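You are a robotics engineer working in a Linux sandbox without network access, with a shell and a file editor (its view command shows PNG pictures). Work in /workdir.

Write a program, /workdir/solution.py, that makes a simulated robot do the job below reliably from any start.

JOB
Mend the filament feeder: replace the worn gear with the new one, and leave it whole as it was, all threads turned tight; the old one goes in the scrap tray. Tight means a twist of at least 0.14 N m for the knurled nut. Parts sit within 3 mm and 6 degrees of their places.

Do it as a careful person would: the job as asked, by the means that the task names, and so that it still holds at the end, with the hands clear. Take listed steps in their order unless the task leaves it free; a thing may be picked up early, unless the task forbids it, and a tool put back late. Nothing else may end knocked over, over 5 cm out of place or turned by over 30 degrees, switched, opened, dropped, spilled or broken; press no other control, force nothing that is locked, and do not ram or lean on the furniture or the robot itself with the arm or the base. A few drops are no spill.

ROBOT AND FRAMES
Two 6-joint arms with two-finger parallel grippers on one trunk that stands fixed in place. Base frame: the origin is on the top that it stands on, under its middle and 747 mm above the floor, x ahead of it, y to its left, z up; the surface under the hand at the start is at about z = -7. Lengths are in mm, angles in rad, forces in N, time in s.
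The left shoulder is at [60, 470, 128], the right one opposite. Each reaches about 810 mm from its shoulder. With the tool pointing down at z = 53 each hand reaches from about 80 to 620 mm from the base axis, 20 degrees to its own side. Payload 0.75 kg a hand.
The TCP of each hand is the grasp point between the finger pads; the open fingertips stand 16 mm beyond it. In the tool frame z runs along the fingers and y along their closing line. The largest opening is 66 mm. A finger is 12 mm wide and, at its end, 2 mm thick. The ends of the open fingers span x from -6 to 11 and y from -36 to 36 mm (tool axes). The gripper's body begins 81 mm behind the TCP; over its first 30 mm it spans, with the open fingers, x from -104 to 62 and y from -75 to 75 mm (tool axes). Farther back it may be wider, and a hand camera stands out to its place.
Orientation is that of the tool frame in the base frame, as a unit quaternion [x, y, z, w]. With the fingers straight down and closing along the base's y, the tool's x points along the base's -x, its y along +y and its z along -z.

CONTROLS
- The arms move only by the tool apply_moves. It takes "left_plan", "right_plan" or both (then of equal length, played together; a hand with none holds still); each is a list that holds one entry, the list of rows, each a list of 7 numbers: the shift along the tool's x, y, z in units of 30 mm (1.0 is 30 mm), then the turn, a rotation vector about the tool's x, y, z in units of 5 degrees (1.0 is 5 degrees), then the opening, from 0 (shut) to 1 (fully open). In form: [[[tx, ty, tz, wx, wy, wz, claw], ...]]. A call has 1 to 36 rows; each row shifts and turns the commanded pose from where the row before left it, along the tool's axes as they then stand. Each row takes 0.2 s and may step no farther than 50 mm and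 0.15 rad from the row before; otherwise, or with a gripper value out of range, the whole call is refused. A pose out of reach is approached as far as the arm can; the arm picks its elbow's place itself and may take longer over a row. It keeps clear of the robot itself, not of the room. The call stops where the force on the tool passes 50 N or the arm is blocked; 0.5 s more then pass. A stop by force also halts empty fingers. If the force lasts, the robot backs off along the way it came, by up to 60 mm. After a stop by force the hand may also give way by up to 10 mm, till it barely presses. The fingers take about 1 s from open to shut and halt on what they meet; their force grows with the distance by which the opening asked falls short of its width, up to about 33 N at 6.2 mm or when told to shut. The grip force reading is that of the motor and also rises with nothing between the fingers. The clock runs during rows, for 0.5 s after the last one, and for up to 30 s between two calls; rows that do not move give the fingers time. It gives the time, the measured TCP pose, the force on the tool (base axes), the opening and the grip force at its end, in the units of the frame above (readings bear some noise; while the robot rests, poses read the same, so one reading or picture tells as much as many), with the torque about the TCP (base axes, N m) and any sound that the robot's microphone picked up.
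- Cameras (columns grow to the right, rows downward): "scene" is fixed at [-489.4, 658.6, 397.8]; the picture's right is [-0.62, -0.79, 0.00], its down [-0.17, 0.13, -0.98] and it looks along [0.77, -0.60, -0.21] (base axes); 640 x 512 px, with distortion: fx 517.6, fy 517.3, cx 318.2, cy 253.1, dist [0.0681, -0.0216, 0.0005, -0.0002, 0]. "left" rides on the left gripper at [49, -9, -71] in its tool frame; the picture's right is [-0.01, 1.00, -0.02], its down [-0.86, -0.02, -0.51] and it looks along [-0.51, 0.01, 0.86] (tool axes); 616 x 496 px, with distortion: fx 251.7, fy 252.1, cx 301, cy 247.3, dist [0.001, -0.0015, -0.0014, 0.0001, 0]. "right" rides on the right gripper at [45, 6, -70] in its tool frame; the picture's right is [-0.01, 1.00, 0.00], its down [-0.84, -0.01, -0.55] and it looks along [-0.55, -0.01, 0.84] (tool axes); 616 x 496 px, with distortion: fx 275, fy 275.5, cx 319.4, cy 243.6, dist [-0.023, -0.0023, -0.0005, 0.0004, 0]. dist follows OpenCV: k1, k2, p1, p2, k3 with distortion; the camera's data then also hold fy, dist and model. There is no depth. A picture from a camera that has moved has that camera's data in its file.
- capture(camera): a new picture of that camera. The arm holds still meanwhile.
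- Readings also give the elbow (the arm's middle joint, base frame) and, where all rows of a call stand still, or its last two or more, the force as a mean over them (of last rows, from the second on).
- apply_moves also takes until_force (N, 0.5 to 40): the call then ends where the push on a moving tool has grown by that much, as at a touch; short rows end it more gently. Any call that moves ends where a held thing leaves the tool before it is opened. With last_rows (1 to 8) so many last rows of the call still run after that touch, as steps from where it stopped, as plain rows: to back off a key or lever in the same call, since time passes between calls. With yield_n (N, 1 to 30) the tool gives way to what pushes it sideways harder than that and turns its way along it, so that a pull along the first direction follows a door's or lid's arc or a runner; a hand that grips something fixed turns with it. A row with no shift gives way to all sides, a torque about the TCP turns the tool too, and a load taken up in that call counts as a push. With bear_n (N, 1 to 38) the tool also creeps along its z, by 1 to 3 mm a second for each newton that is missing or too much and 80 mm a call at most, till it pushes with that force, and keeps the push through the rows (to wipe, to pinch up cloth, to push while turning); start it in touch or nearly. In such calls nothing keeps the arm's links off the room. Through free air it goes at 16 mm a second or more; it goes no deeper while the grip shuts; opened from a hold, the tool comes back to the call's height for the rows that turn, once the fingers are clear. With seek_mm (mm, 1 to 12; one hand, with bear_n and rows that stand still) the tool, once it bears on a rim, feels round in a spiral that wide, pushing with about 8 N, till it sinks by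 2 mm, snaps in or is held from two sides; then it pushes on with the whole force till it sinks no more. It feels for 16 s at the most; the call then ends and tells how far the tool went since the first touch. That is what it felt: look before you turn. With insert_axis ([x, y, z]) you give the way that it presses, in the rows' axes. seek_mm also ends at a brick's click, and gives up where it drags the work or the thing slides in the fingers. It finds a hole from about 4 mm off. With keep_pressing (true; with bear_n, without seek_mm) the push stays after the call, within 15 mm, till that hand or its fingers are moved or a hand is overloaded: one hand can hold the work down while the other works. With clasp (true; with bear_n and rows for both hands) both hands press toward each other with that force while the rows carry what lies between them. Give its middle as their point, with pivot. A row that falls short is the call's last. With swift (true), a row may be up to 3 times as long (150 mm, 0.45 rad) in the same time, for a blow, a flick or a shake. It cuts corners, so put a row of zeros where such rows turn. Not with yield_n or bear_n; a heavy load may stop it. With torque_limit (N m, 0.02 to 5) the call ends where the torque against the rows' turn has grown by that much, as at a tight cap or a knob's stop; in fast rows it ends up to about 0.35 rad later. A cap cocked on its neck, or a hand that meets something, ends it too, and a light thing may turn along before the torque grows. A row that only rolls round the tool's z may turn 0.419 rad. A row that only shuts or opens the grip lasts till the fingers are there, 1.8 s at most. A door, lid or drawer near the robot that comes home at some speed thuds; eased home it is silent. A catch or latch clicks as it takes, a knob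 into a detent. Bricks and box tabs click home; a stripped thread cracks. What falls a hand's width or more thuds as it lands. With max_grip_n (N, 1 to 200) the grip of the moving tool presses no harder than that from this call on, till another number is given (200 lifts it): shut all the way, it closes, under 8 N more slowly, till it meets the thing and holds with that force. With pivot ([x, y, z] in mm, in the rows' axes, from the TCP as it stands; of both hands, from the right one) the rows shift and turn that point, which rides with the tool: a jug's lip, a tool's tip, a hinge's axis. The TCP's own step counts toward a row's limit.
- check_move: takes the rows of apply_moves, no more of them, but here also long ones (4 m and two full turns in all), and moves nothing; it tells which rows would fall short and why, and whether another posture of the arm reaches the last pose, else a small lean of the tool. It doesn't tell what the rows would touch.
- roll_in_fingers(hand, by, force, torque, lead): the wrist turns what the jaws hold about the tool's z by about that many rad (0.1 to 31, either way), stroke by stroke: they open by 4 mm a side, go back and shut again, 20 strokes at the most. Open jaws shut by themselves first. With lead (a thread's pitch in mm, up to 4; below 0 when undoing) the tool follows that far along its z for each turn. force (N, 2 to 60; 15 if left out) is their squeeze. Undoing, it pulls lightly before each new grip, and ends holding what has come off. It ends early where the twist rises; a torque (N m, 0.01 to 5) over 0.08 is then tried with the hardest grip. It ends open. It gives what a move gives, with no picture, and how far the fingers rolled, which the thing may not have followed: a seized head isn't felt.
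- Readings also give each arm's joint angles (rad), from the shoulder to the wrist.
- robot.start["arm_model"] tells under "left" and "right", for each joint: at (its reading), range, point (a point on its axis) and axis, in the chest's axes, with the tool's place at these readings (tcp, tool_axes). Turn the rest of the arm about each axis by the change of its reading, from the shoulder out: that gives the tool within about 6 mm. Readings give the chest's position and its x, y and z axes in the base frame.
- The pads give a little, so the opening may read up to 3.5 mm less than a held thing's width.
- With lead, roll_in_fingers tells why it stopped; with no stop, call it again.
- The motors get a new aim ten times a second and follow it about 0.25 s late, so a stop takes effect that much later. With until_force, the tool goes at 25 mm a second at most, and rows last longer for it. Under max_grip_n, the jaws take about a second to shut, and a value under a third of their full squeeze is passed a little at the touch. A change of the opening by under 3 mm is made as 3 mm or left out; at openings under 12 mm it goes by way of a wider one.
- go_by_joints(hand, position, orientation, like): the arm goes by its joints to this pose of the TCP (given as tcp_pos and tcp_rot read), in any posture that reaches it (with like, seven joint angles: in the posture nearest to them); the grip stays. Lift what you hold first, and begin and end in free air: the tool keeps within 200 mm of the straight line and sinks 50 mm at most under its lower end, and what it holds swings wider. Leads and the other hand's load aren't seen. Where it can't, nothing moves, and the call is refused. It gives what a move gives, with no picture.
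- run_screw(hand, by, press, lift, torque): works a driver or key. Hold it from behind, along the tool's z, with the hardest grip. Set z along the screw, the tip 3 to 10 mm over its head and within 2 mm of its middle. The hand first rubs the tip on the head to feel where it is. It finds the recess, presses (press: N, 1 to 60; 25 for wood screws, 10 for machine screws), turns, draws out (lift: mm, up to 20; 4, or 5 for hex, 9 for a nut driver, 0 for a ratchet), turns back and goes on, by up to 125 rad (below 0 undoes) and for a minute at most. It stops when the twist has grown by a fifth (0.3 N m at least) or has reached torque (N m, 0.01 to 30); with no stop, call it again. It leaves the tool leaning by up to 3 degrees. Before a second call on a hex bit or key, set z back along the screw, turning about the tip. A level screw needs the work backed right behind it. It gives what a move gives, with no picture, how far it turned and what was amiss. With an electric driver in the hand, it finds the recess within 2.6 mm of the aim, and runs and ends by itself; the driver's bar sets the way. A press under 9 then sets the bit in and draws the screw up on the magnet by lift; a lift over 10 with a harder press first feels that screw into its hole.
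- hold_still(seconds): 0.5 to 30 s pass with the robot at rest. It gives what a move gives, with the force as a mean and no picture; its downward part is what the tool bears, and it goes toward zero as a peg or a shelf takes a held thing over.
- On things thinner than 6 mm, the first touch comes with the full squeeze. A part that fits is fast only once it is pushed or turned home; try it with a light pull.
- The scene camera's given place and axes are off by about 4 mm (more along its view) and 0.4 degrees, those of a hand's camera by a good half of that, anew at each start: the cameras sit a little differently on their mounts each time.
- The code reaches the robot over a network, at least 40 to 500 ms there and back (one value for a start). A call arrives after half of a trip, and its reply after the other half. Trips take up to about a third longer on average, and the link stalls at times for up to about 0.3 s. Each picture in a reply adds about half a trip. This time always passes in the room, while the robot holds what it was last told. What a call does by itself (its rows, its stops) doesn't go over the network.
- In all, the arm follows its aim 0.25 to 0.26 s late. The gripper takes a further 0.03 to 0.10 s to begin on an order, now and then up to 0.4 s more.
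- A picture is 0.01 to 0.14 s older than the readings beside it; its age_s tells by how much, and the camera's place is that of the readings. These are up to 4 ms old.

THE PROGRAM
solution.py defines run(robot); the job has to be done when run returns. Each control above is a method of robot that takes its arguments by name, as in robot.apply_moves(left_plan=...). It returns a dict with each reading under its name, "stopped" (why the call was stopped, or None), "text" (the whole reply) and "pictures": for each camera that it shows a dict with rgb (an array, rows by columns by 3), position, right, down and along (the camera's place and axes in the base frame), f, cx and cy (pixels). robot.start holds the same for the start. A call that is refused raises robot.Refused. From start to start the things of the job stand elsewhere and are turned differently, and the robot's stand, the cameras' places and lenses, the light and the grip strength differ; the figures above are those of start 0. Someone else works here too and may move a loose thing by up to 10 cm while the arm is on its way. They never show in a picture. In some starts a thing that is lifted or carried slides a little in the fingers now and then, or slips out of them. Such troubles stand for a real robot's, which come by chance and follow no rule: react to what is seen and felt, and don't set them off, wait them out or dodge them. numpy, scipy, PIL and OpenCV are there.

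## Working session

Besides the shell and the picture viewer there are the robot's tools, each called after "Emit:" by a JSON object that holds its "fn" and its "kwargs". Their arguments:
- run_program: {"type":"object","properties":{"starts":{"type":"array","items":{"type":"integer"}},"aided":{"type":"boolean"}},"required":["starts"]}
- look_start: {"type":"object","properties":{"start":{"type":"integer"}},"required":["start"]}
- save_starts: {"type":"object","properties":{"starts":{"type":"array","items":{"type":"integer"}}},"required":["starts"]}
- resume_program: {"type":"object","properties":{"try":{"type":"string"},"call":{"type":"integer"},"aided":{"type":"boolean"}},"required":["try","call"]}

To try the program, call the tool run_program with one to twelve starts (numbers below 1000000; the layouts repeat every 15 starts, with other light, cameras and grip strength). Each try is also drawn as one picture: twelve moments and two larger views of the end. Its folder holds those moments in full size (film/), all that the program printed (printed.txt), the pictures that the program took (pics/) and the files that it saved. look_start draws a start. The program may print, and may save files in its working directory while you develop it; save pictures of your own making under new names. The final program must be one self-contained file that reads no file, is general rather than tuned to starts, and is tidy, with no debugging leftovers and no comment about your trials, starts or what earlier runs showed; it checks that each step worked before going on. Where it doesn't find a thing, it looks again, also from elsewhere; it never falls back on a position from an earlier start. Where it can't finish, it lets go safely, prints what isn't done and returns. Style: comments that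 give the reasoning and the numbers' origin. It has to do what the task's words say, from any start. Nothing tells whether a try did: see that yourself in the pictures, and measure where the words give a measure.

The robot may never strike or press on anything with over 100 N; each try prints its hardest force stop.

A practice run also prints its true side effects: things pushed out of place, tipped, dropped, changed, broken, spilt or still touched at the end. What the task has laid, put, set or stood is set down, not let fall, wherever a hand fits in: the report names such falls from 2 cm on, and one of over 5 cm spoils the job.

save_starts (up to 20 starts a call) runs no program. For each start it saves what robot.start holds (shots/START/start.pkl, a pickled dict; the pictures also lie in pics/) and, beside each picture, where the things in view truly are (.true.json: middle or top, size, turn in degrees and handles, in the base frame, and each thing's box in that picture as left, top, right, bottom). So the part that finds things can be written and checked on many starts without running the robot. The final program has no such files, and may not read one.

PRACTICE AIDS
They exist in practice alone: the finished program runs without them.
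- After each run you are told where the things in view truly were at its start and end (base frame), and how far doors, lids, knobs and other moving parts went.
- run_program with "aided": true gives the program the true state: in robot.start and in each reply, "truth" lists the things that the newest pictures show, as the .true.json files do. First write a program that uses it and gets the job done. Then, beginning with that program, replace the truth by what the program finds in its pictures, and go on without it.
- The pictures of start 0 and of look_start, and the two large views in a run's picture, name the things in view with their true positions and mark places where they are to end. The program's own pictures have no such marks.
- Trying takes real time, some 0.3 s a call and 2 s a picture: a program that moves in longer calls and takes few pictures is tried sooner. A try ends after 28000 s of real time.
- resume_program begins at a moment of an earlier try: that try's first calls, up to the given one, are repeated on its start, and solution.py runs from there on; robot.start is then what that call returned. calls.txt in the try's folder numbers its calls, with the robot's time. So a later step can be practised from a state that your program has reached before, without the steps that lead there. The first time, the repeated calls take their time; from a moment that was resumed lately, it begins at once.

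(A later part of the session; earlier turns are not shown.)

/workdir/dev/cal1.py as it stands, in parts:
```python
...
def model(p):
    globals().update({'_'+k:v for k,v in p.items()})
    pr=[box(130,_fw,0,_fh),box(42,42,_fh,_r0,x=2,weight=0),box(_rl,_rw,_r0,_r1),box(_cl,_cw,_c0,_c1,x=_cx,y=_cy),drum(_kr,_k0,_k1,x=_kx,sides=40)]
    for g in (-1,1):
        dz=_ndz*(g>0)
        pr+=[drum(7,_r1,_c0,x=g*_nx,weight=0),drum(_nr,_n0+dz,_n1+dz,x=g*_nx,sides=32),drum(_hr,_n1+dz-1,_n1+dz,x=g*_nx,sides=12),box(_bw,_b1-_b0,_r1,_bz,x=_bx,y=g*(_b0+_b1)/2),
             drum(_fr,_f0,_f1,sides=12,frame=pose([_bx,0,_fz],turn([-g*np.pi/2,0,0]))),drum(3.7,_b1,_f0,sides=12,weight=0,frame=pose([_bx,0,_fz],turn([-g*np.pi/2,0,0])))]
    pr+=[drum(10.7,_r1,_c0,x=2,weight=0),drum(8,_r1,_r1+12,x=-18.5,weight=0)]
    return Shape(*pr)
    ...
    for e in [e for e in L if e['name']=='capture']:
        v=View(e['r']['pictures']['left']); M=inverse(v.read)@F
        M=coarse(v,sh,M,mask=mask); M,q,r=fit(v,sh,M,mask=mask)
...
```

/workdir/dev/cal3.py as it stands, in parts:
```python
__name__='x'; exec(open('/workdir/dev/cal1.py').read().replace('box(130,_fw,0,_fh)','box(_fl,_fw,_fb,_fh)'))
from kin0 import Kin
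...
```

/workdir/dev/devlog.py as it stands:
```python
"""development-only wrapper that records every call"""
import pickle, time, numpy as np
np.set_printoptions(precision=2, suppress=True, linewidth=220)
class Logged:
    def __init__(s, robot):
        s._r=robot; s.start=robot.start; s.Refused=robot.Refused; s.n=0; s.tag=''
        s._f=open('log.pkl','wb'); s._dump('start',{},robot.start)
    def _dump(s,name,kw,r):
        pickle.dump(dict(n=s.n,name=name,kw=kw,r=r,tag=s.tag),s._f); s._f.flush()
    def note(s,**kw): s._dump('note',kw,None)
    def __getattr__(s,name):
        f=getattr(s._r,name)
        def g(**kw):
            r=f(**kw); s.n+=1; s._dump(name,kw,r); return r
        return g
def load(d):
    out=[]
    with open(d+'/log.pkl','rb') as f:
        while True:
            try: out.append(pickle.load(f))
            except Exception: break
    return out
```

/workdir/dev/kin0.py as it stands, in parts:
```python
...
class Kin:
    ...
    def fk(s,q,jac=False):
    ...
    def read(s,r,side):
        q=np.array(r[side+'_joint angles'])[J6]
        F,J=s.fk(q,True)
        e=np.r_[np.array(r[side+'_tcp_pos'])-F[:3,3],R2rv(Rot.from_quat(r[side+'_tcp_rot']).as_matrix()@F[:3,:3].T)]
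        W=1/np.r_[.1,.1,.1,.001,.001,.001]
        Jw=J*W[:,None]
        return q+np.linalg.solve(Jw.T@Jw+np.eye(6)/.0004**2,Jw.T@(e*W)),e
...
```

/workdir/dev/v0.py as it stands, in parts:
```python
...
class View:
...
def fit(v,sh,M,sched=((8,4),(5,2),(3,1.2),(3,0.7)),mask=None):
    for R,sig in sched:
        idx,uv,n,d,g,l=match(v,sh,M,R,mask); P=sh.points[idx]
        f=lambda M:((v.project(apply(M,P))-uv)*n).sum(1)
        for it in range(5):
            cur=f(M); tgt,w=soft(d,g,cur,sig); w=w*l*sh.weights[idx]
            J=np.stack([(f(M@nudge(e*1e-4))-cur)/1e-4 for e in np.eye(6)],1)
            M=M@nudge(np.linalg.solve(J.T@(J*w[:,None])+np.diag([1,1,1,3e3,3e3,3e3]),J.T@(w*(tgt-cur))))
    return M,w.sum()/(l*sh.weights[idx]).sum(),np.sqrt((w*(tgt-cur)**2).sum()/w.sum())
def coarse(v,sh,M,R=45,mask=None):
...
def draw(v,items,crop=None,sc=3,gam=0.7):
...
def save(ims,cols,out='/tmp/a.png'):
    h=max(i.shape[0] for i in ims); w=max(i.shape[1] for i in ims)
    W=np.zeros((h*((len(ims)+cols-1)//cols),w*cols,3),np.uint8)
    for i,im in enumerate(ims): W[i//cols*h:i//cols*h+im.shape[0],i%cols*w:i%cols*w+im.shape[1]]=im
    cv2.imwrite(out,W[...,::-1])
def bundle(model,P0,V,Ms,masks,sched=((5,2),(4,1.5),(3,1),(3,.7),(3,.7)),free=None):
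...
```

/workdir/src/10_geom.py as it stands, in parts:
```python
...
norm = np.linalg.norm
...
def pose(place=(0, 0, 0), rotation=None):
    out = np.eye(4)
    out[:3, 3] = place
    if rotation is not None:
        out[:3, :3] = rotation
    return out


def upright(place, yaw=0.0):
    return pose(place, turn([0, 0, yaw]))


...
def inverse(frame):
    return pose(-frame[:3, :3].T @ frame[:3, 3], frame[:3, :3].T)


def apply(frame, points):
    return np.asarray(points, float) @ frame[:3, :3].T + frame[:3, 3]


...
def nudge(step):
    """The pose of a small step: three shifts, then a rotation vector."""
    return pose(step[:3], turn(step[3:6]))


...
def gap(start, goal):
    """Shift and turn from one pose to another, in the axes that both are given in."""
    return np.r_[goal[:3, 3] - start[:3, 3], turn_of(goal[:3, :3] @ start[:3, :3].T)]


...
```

View /tmp/a.png

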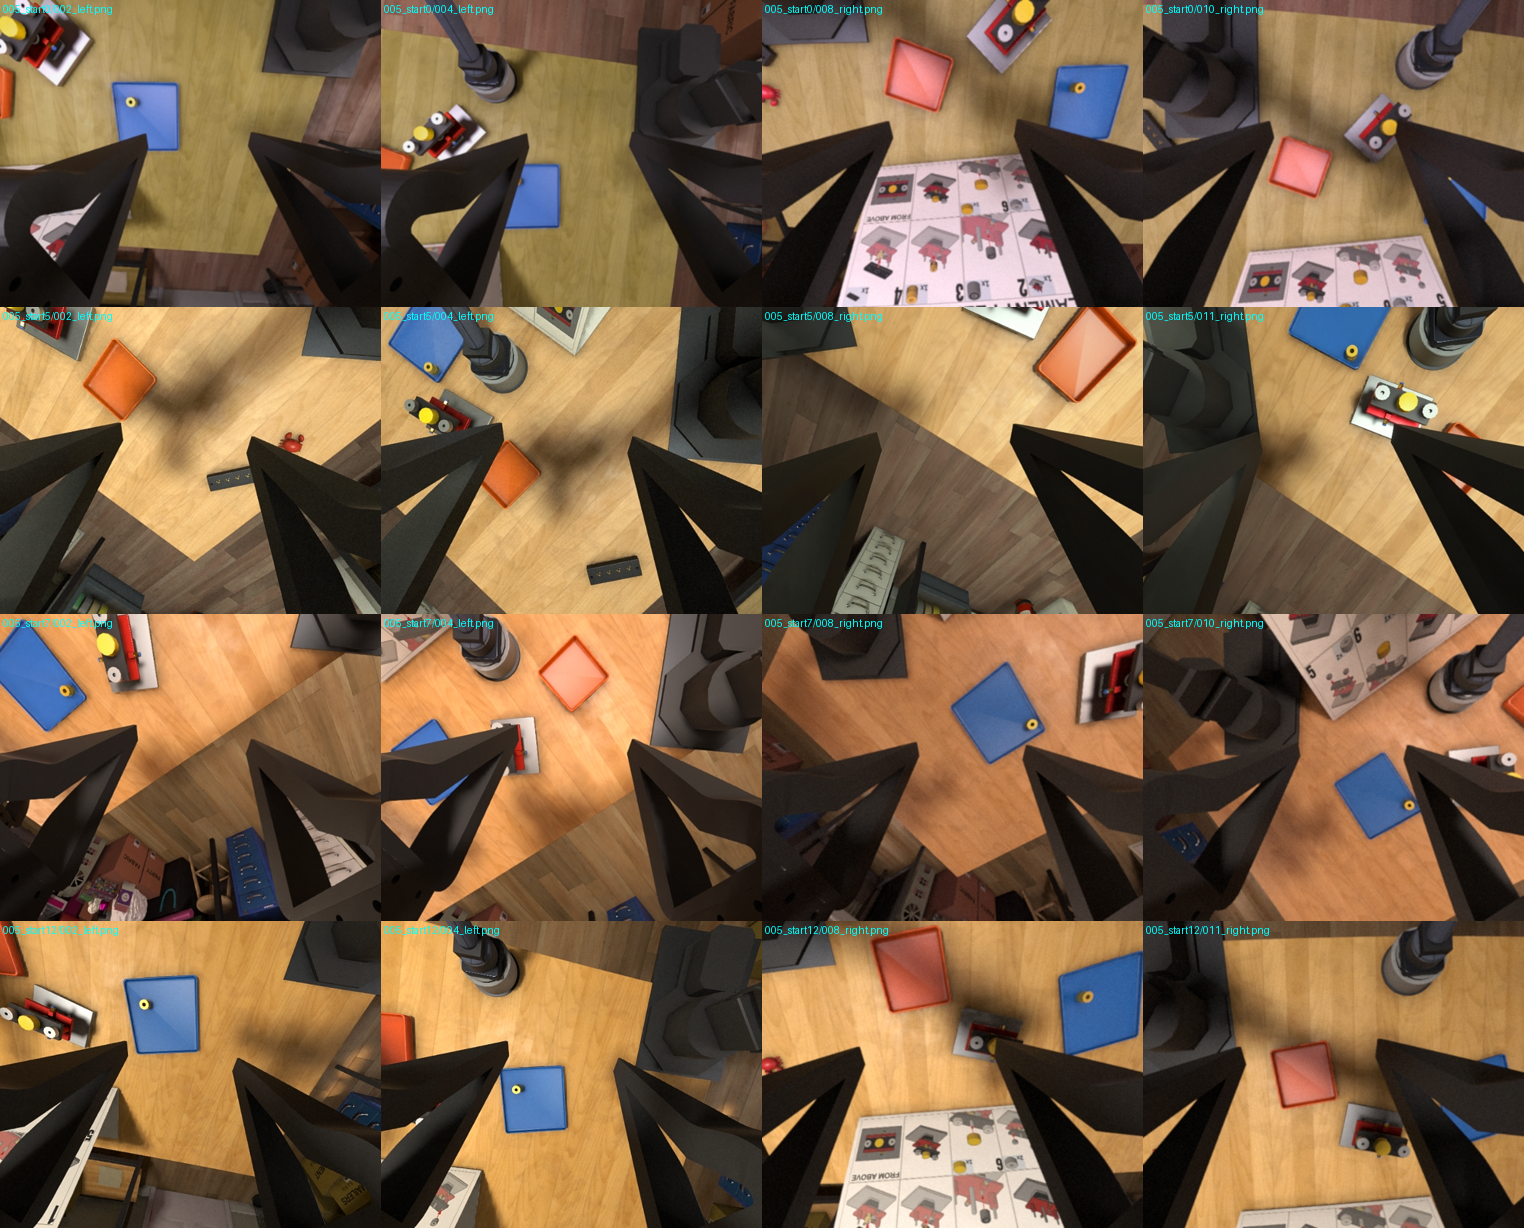

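```bash
cd /workdir; cat > src/20_shapes.py <<'EOF'
# ---------------------------------------------------------------------------
# Shapes: sets of convex solids whose edges are matched to the pictures.
# ---------------------------------------------------------------------------

def unit(vectors):
    return vectors / norm(vectors, axis=-1, keepdims=True)


class Solid:
    """The convex body between two anticlockwise rings of corners, with points along its edges.

    The side edges of a smooth solid show only where they are its contour. A solid of
    weight 0 is not matched; it only hides what lies behind it."""

    def __init__(self, lower, upper, smooth=False, frame=np.eye(4), spacing=2.0, weight=1.0):
        lower, upper = apply(frame, lower), apply(frame, upper)
        up = frame[:3, 2]
        outward = unit(np.cross(np.roll(lower, -1, 0) - lower, upper - lower))
        rows = []

        def edge(start, end, face, other_face, contour_only):
            count = max(1, round(norm(end - start) / spacing))
            for share in (np.arange(count) + 0.5) / count:
                rows.append([*start + share * (end - start), *unit(end - start), *face, *other_face,
                             contour_only, weight * norm(end - start) / count])

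        for i in range(len(lower)):
            edge(upper[i - 1], upper[i], outward[i - 1], up, False)
            edge(lower[i - 1], lower[i], outward[i - 1], -up, False)
            edge(lower[i], upper[i], outward[i - 1], outward[i], smooth)
        rows = np.array(rows)
        self.points, self.tangents, self.face_a, self.face_b = (rows[:, k:k + 3] for k in (0, 3, 6, 9))
        self.smooth, self.lengths = rows[:, 12] > 0, rows[:, 13]
        self.normals = np.vstack([outward, up, -up])
        self.offsets = np.r_[(outward * lower).sum(1), upper[0] @ up, -lower[0] @ up]
        self.corners = np.vstack([lower, upper])


def level(outline, z):
    return np.c_[outline, np.full(len(outline), z)]


def rectangle(length, width, x=0.0, y=0.0):
    return np.array([[1, 1], [-1, 1], [-1, -1], [1, -1]]) * [length / 2, width / 2] + [x, y]


def circle(radius, x=0.0, sides=24):
    angles = np.arange(sides) * 2 * np.pi / sides
    return np.c_[x + radius * np.cos(angles), radius * np.sin(angles)]


def box(length, width, low, high, x=0.0, y=0.0, **more):
    outline = rectangle(length, width, x, y)
    return Solid(level(outline, low), level(outline, high), **more)


def drum(radius, low, high, x=0.0, **more):
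    outline = circle(radius, x, 32 if radius > 7.5 else 16)
    return Solid(level(outline, low), level(outline, high), smooth=True, **more)


class Shape:
    def __init__(self, *solids):
        self.solids = solids
        for name in ("points", "tangents", "face_a", "face_b", "smooth", "lengths", "normals", "offsets", "corners"):
            setattr(self, name, np.concatenate([getattr(solid, name) for solid in solids]))
        self.first_face = np.cumsum([0] + [len(solid.offsets) for solid in solids[:-1]])

    def hides(self, eye, points, margin=-0.05):
        """Which points lie behind the solids, grown by the margin. Shrunk by a hair, none hides its own edges."""
        rays = eye - points
        reach = norm(rays, axis=1, keepdims=True)
        slope = (rays / reach) @ self.normals.T + 1e-12
        cross = (self.offsets + margin - points @ self.normals.T) / slope
        enter = np.maximum.reduceat(np.where(slope < 0, cross, 0), self.first_face, axis=1)
        leave = np.minimum.reduceat(np.where(slope > 0, cross, reach), self.first_face, axis=1)
        return (np.minimum(leave, reach) > np.maximum(enter, 0)).any(1)

    def edges_seen_from(self, eye):
        rays = eye - self.points
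        a, b = (rays * self.face_a).sum(1) > 0, (rays * self.face_b).sum(1) > 0
        index = np.flatnonzero(np.where(self.smooth, a != b, a | b) & (self.lengths > 0))
        return index[~self.hides(eye, self.points[index])]


EOF
sed -i 's/sh\.weights\[idx\]/sh.lengths[idx]\/2/g' dev/v0.py
cat > dev/cal4.py <<'EOF'
__name__='x'; exec(open('/workdir/dev/cal1.py').read().replace('box(130,_fw,0,_fh)','box(_fl,_fw,_fb,_fh)').replace(',sides=40','').replace(',sides=32','').replace(',sides=12',''))
from kin0 import Kin
import glob
from scipy.optimize import least_squares
P0.update(rl=92.8,rw=53,r0=47,r1=54,b1=26.6,f0=35,f1=37.8,bx=-10,bw=9.3,fl=129,fb=0,fh=12.5,fw=99,n0=88.5,n1=97.5,ndz=0,fz=58,b0=15,bz=62.8,nr=10.85,hr=2.8,fr=3.4)
sh=model(P0); OUT=[]; AV=[];AM=[]
for run in sorted(glob.glob('runs/005*')):
  L=load(run); t=L[0]['r']['truth'][0]; s=sum(t['size'][:2])/230; F=upright([*t['centre'][:2],t['foot_top_z'][0]],np.radians(t['yaw']))
  for side in ('left','right'):
    k=Kin(L[0]['r'],side); D=[]; VV=[]
    for e in L:
        if e['name']=='note': q=e['kw']['q']; o=e['kw']['opening']
        if e['name']=='capture' and e['kw']['camera']==side:
            v=View(e['r']['pictures'][side]); VV.append((v,o)); X0=inverse(k.fk(q))@v.read
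            if e['tag']!='cal': continue
            M=inverse(v.read)@F@np.diag([s,s,s,1])
            M=coarse(v,sh,M); M,ql,r=fit(v,sh,M); M,ql,r=fit(v,sh,M)
            D.append((q,v.read,M@np.diag([1/s,1/s,1/s,1]),ql))
            if o>60: AV.append(v);AM.append(M)
    def res(x,full=False):
        out=[]
        for q,rd,M,ql in D:
            C=k.fk(q+x[:6])@inverse(k.fk(q))@rd@nudge(x[6:12]); Fp=F@upright(x[12:15],x[15])
            Mm=M.copy(); Mm[:3,3]*=1+x[16]; top=pose([0,0,90])
            out.append(gap(Fp@top,C@Mm@top))
        out=np.array(out)
        if full: return out
        return np.r_[(out/[.3,.3,.3,.004,.004,.003]).ravel(),x/np.r_[.02,.01,.01,.06,.02,.06,[2]*3,[.004]*3,[.4]*3,.006,.003]]
    r=least_squares(res,np.zeros(17),loss='soft_l1',x_scale='jac'); x=r.x; o=res(x,True)
    print(run[9:],side[0],'dq',np.degrees(x[:6]).round(1),'X',x[6:9].round(1),'res',np.abs(o[:,:3]).max().round(2),np.degrees(np.abs(o[:,3:]).max()).round(2),np.array([d[3] for d in D])*4)
    if len(D)>3: OUT.append((VV,X0@nudge(x[6:12])))
pickle.dump(OUT,open('/tmp/c4.pkl','wb'))
p=bundle(model,P0,AV,AM,[None]*len(AV),sched=((3,1),(3,.7),(3,.7),(3,.7)),free=[k for k in P0 if k not in('nx','c1','m1','ndz')])
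EOF
python3 dev/cal4.py
cat > dev/cal5.py <<'EOF'
exec(open('/workdir/dev/v0.py').read())
OUT=pickle.load(open('/tmp/c4.pkl','rb'))
P0=dict(xa=-5,xb=5,yi=0,yo=2,zt=16,xa2=-18,xb2=18,yi2=0,yo2=15)
def fm(p,o=66):
    out=[]
    for g in (1,-1):
        R=lambda a,b,i,j,z: level(rectangle(b-a,j-i,(a+b)/2,g*(o/2+(i+j)/2)),z)
        out.append(Solid(R(p['xa2'],p['xb2'],p['yi2'],p['yo2'],-24),R(p['xa'],p['xb'],p['yi'],p['yo'],p['zt'])))
    sh=Shape(*out); sh.lengths[sh.points[:,2]<-23]=0
    return sh
if __name__=='__main__':
    save([draw(VV[i][0],[(fm(P0,VV[i][1]),inverse(X))],(60,150,560,400),1.4,.5) for VV,X in OUT[:2] for i in (1,-2,-1)],2)
EOF
python3 dev/cal5.py
```

```text
start0 l dq [-0.2  0.3 -0.1  1.   0.7  4.1] X [ 0.7  3.1 -0. ] res 0.4 0.4 [2.53 2.77]
start0 r dq [ 0.4 -0.4  0.   0.5 -0.9 -0.7] X [-3.1  0.3  4.1] res 0.67 0.4 [2.47 2.49 2.42 2.22 1.98 1.75]
start1 l dq [ 0.9  0.6 -0.4 -3.6 -0.1 -1.4] X [ 2.  -3.4 -0.9] res 0.6 0.45 [2.8  2.8  2.58 2.68 2.56 2.29]
start1 r dq [ 1.2  0.2 -0.9 -2.  -2.   1.1] X [-1.   0.1 -0.2] res 0.16 0.24 [2.73 2.71]
start10 l dq [ 0.2  0.7 -0.1 -2.2  0.8 -3. ] X [ 3.7  0.5 -0.5] res 0.15 0.1 [2.73 2.51]
start10 r dq [ 1.4  1.4 -0.1 -2.6 -1.7  5.7] X [-3.7  1.6  0.3] res 15.93 2.43 [2.49 2.44 2.71 2.49 1.36 1.19]
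start12 l dq [-0.3  0.1 -0.   1.3 -1.3  0.2] X [ 1.1 -1.3  0.2] res 0.18 0.66 [2.8  2.83]
start12 r dq [ 0.3  0.5 -0.5 -0.6  0.2  2.4] X [0.3 1.9 1.5] res 0.25 0.62 [2.47 2.47 2.63 2.46 2.2  1.92]
start3 l dq [ 1.3  1.2 -1.  -3.4 -0.1  1.4] X [0.4 0.4 1. ] res 0.39 0.14 [2.75 2.6  2.43 2.44 2.24 2.07]
start3 r dq [-1.   0.1  0.   2.   0.5  0.4] X [-0.3  1.6  0.3] res 0.04 0.08 [2.62 2.61]
start5 l dq [-0.7 -0.1  0.2  3.4 -1.  -2.2] X [ 0.6 -0.8  0.5] res 0.06 0.16 [2.77 2.75]
start5 r dq [-0.   0.6 -0.2 -4.   2.3  2.1] X [-3.   0.6  2.5] res 1.87 0.72 [2.88 1.98 2.73 2.74 2.54 2.36]
start7 l dq [ 0.6  0.1 -0.1 -1.3 -0.4 -2.1] X [ 1.8 -1.5 -0.3] res 0.34 0.37 [2.77 2.84 2.75 2.47 2.05 1.92]
start7 r dq [-0.9  0.   0.1  0.   2.9 -0.1] X [-1.7 -0.4 -0.5] res 0.33 0.48 [2.35 2.45]
start9 l dq [-0.8 -0.4  0.1  2.5 -0.9  0.3] X [ 2.7 -0.7  0. ] res 0.29 0.18 [2.79 2.58]
start9 r dq [ 1.6  1.2 -1.4 -3.7  0.5 -1.1] X [-3.9 -0.2  4.6] res 4.07 3.45 [2.69 2.71 2.68 2.37 1.48 1.53]Traceback (most recent call last):
  File "/workdir/dev/cal4.py", line 32, in <module>
    pickle.dump(OUT,open('/tmp/c4.pkl','wb'))
    ~~~~~~~~~~~^^^^^^^^^^^^^^^^^^^^^^^^^^^^^^
_pickle.PicklingError: Can't pickle <class 'x.View'>: import of module 'x' failed
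Traceback (most recent call last):
  File "/workdir/dev/cal5.py", line 2, in <module>
    OUT=pickle.load(open('/tmp/c4.pkl','rb'))
EOFError: Ran out of input
```

View /tmp/a.png

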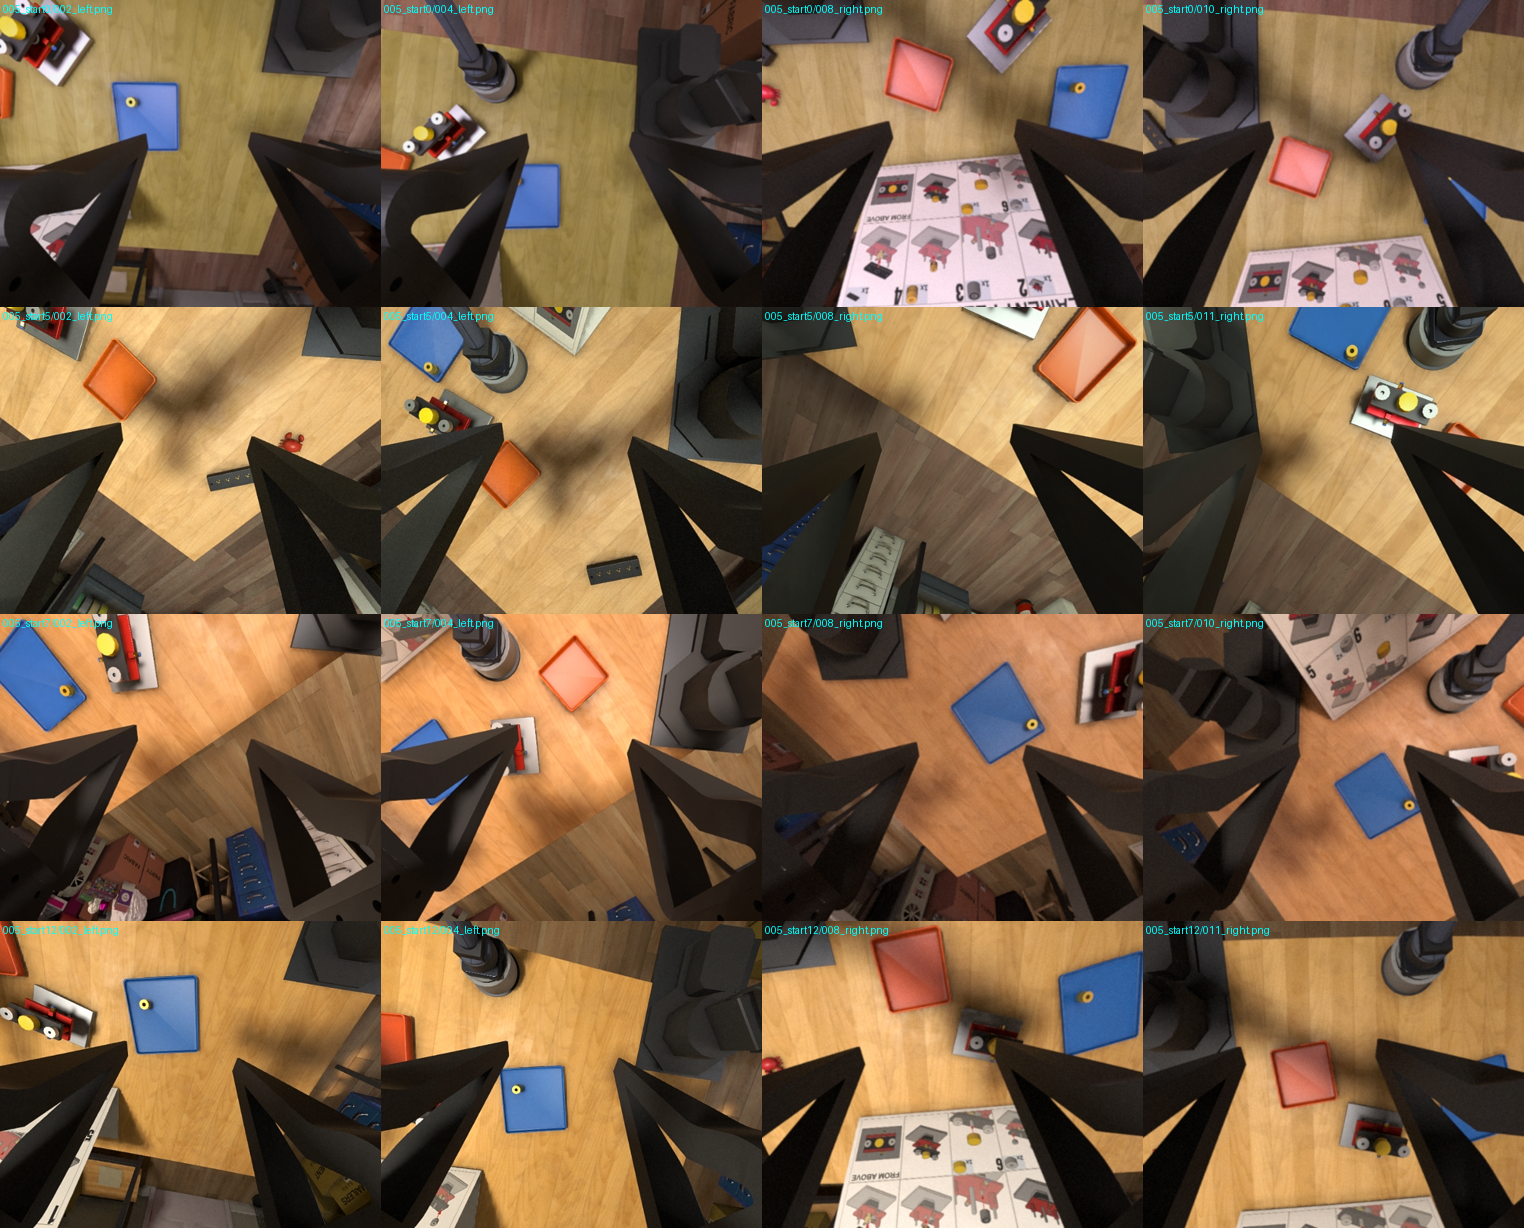

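```bash
cd /workdir && ls -la . src dev runs && cat src/10_geom.py src/20_shapes.py
```

```text
.:
total 44
drwxr-xr-x  8 agent agent  4096 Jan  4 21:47 .
drwxr-xr-x 22 root  root   4096 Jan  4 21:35 ..
drwxr-xr-x  3 agent agent  4096 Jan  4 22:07 dev
drwxr-xr-x  2 agent agent  4096 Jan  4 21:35 pics
drwxr-xr-x 16 agent agent  4096 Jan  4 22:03 runs
drwxr-xr-x 17 agent agent  4096 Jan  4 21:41 shots
-rw-r--r--  1 agent agent 11876 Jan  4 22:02 solution.py
drwxr-xr-x  2 agent agent  4096 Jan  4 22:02 src
drwxr-xr-x  3 agent agent  4096 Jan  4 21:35 start0

dev:
total 72
drwxr-xr-x 3 agent agent 4096 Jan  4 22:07 .
drwxr-xr-x 8 agent agent 4096 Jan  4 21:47 ..
drwxr-xr-x 2 agent agent 4096 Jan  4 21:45 __pycache__
-rw-r--r-- 1 agent agent 1541 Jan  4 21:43 base0.py
-rw-r--r-- 1 agent agent 1748 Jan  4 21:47 cal1.py
-rw-r--r-- 1 agent agent  743 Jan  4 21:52 cal2.py
-rw-r--r-- 1 agent agent 1989 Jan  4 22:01 cal3.py
-rw-r--r-- 1 agent agent 2163 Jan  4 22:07 cal4.py
-rw-r--r-- 1 agent agent  602 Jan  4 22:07 cal5.py
-rw-r--r-- 1 agent agent  832 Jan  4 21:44 devlog.py
-rw-r--r-- 1 agent agent  875 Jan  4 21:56 fr1.py
-rw-r--r-- 1 agent agent 1202 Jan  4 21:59 fr2.py
-rw-r--r-- 1 agent agent  808 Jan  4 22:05 fr3.py
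-rw-r--r-- 1 agent agent 2912 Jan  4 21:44 kin0.py
-rwxr-xr-x 1 agent agent  969 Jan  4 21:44 mont.py
-rw-r--r-- 1 agent agent 1793 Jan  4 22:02 t_collect.py
-rw-r--r-- 1 agent agent 5427 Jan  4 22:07 v0.py

runs:
total 64
drwxr-xr-x 16 agent agent 4096 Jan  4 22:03 .
drwxr-xr-x  8 agent agent 4096 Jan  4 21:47 ..
drwxr-xr-x  4 agent agent 4096 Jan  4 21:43 002_start2
drwxr-xr-x  4 agent agent 4096 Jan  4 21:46 003_start2
drwxr-xr-x  4 agent agent 4096 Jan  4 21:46 003_start4
drwxr-xr-x  4 agent agent 4096 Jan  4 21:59 004_start10
drwxr-xr-x  4 agent agent 4096 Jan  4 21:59 004_start2
drwxr-xr-x  4 agent agent 4096 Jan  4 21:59 004_start4
drwxr-xr-x  4 agent agent 4096 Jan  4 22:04 005_start0
drwxr-xr-x  4 agent agent 4096 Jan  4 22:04 005_start1
drwxr-xr-x  4 agent agent 4096 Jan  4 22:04 005_start10
drwxr-xr-x  4 agent agent 4096 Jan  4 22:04 005_start12
drwxr-xr-x  4 agent agent 4096 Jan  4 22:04 005_start3
drwxr-xr-x  4 agent agent 4096 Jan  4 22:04 005_start5
drwxr-xr-x  4 agent agent 4096 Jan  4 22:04 005_start7
drwxr-xr-x  4 agent agent 4096 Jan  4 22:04 005_start9

src:
total 24
drwxr-xr-x 2 agent agent 4096 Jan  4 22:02 .
drwxr-xr-x 8 agent agent 4096 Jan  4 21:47 ..
-rw-r--r-- 1 agent agent 1968 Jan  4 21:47 10_geom.py
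-rw-r--r-- 1 agent agent 3899 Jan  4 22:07 20_shapes.py
-rw-r--r-- 1 agent agent 8115 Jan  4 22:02 40_arm.py
import cv2
import numpy as np
from scipy.spatial.transform import Rotation

# ---------------------------------------------------------------------------
# Geometry. Poses are 4x4 matrices; lengths are mm and angles rad.
# ---------------------------------------------------------------------------

norm = np.linalg.norm
UP = np.array([0.0, 0.0, 1.0])


def turn(vector):
    return cv2.Rodrigues(np.asarray(vector, float))[0]


def turn_of(matrix):
    return Rotation.from_matrix(matrix[:3, :3]).as_rotvec()


def pose(place=(0, 0, 0), rotation=None):
    out = np.eye(4)
    out[:3, 3] = place
    if rotation is not None:
        out[:3, :3] = rotation
    return out


def upright(place, yaw=0.0):
    return pose(place, turn([0, 0, yaw]))


def fingers_down(place, yaw, pitch=0.0):
    """A tool pose. The hand camera faces along yaw; pitch > 0 makes it look more steeply down."""
    return pose(place, turn([0, 0, yaw]) @ np.diag([-1.0, 1, -1]) @ turn([0, pitch, 0]))


def inverse(frame):
    return pose(-frame[:3, :3].T @ frame[:3, 3], frame[:3, :3].T)


def apply(frame, points):
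    return np.asarray(points, float) @ frame[:3, :3].T + frame[:3, 3]


def shifted(frame, by):
    return pose(frame[:3, 3] + by, frame[:3, :3])


def nudge(step):
    """The pose of a small step: three shifts, then a rotation vector."""
    return pose(step[:3], turn(step[3:6]))


def step_of(frame):
    return np.r_[frame[:3, 3], turn_of(frame)]


def gap(start, goal):
    """Shift and turn from one pose to another, in the axes that both are given in."""
    return np.r_[goal[:3, 3] - start[:3, 3], turn_of(goal[:3, :3] @ start[:3, :3].T)]


def yaw_of(frame):
    """Heading from the y axis, which is level both for upright parts and for the tool."""
    return np.arctan2(-frame[0, 1], frame[1, 1])


def wrap(angle, period=2 * np.pi):
    return (angle + period / 2) % period - period / 2


def heading(yaw):
    return np.array([np.cos(yaw), np.sin(yaw), 0.0])


# ---------------------------------------------------------------------------
# Shapes: sets of convex solids whose edges are matched to the pictures.
# ---------------------------------------------------------------------------

def unit(vectors):
    return vectors / norm(vectors, axis=-1, keepdims=True)


class Solid:
    """The convex body between two anticlockwise rings of corners, with points along its edges.

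    The side edges of a smooth solid show only where they are its contour. A solid of
    weight 0 is not matched; it only hides what lies behind it."""

    def __init__(self, lower, upper, smooth=False, frame=np.eye(4), spacing=2.0, weight=1.0):
        lower, upper = apply(frame, lower), apply(frame, upper)
        up = frame[:3, 2]
        outward = unit(np.cross(np.roll(lower, -1, 0) - lower, upper - lower))
        rows = []

        def edge(start, end, face, other_face, contour_only):
            count = max(1, round(norm(end - start) / spacing))
            for share in (np.arange(count) + 0.5) / count:
                rows.append([*start + share * (end - start), *unit(end - start), *face, *other_face,
                             contour_only, weight * norm(end - start) / count])

        for i in range(len(lower)):
            edge(upper[i - 1], upper[i], outward[i - 1], up, False)
            edge(lower[i - 1], lower[i], outward[i - 1], -up, False)
            edge(lower[i], upper[i], outward[i - 1], outward[i], smooth)
        rows = np.array(rows)
        self.points, self.tangents, self.face_a, self.face_b = (rows[:, k:k + 3] for k in (0, 3, 6, 9))
        self.smooth, self.lengths = rows[:, 12] > 0, rows[:, 13]
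        self.normals = np.vstack([outward, up, -up])
        self.offsets = np.r_[(outward * lower).sum(1), upper[0] @ up, -lower[0] @ up]
        self.corners = np.vstack([lower, upper])


def level(outline, z):
    return np.c_[outline, np.full(len(outline), z)]


def rectangle(length, width, x=0.0, y=0.0):
    return np.array([[1, 1], [-1, 1], [-1, -1], [1, -1]]) * [length / 2, width / 2] + [x, y]


def circle(radius, x=0.0, sides=24):
    angles = np.arange(sides) * 2 * np.pi / sides
    return np.c_[x + radius * np.cos(angles), radius * np.sin(angles)]


def box(length, width, low, high, x=0.0, y=0.0, **more):
    outline = rectangle(length, width, x, y)
    return Solid(level(outline, low), level(outline, high), **more)


def drum(radius, low, high, x=0.0, **more):
    outline = circle(radius, x, 32 if radius > 7.5 else 16)
    return Solid(level(outline, low), level(outline, high), smooth=True, **more)


class Shape:
    def __init__(self, *solids):
        self.solids = solids
        for name in ("points", "tangents", "face_a", "face_b", "smooth", "lengths", "normals", "offsets", "corners"):
            setattr(self, name, np.concatenate([getattr(solid, name) for solid in solids]))
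        self.first_face = np.cumsum([0] + [len(solid.offsets) for solid in solids[:-1]])

    def hides(self, eye, points, margin=-0.05):
        """Which points lie behind the solids, grown by the margin. Shrunk by a hair, none hides its own edges."""
        rays = eye - points
        reach = norm(rays, axis=1, keepdims=True)
        slope = (rays / reach) @ self.normals.T + 1e-12
        cross = (self.offsets + margin - points @ self.normals.T) / slope
        enter = np.maximum.reduceat(np.where(slope < 0, cross, 0), self.first_face, axis=1)
        leave = np.minimum.reduceat(np.where(slope > 0, cross, reach), self.first_face, axis=1)
        return (np.minimum(leave, reach) > np.maximum(enter, 0)).any(1)

    def edges_seen_from(self, eye):
        rays = eye - self.points
        a, b = (rays * self.face_a).sum(1) > 0, (rays * self.face_b).sum(1) > 0
        index = np.flatnonzero(np.where(self.smooth, a != b, a | b) & (self.lengths > 0))
        return index[~self.hides(eye, self.points[index])]
```

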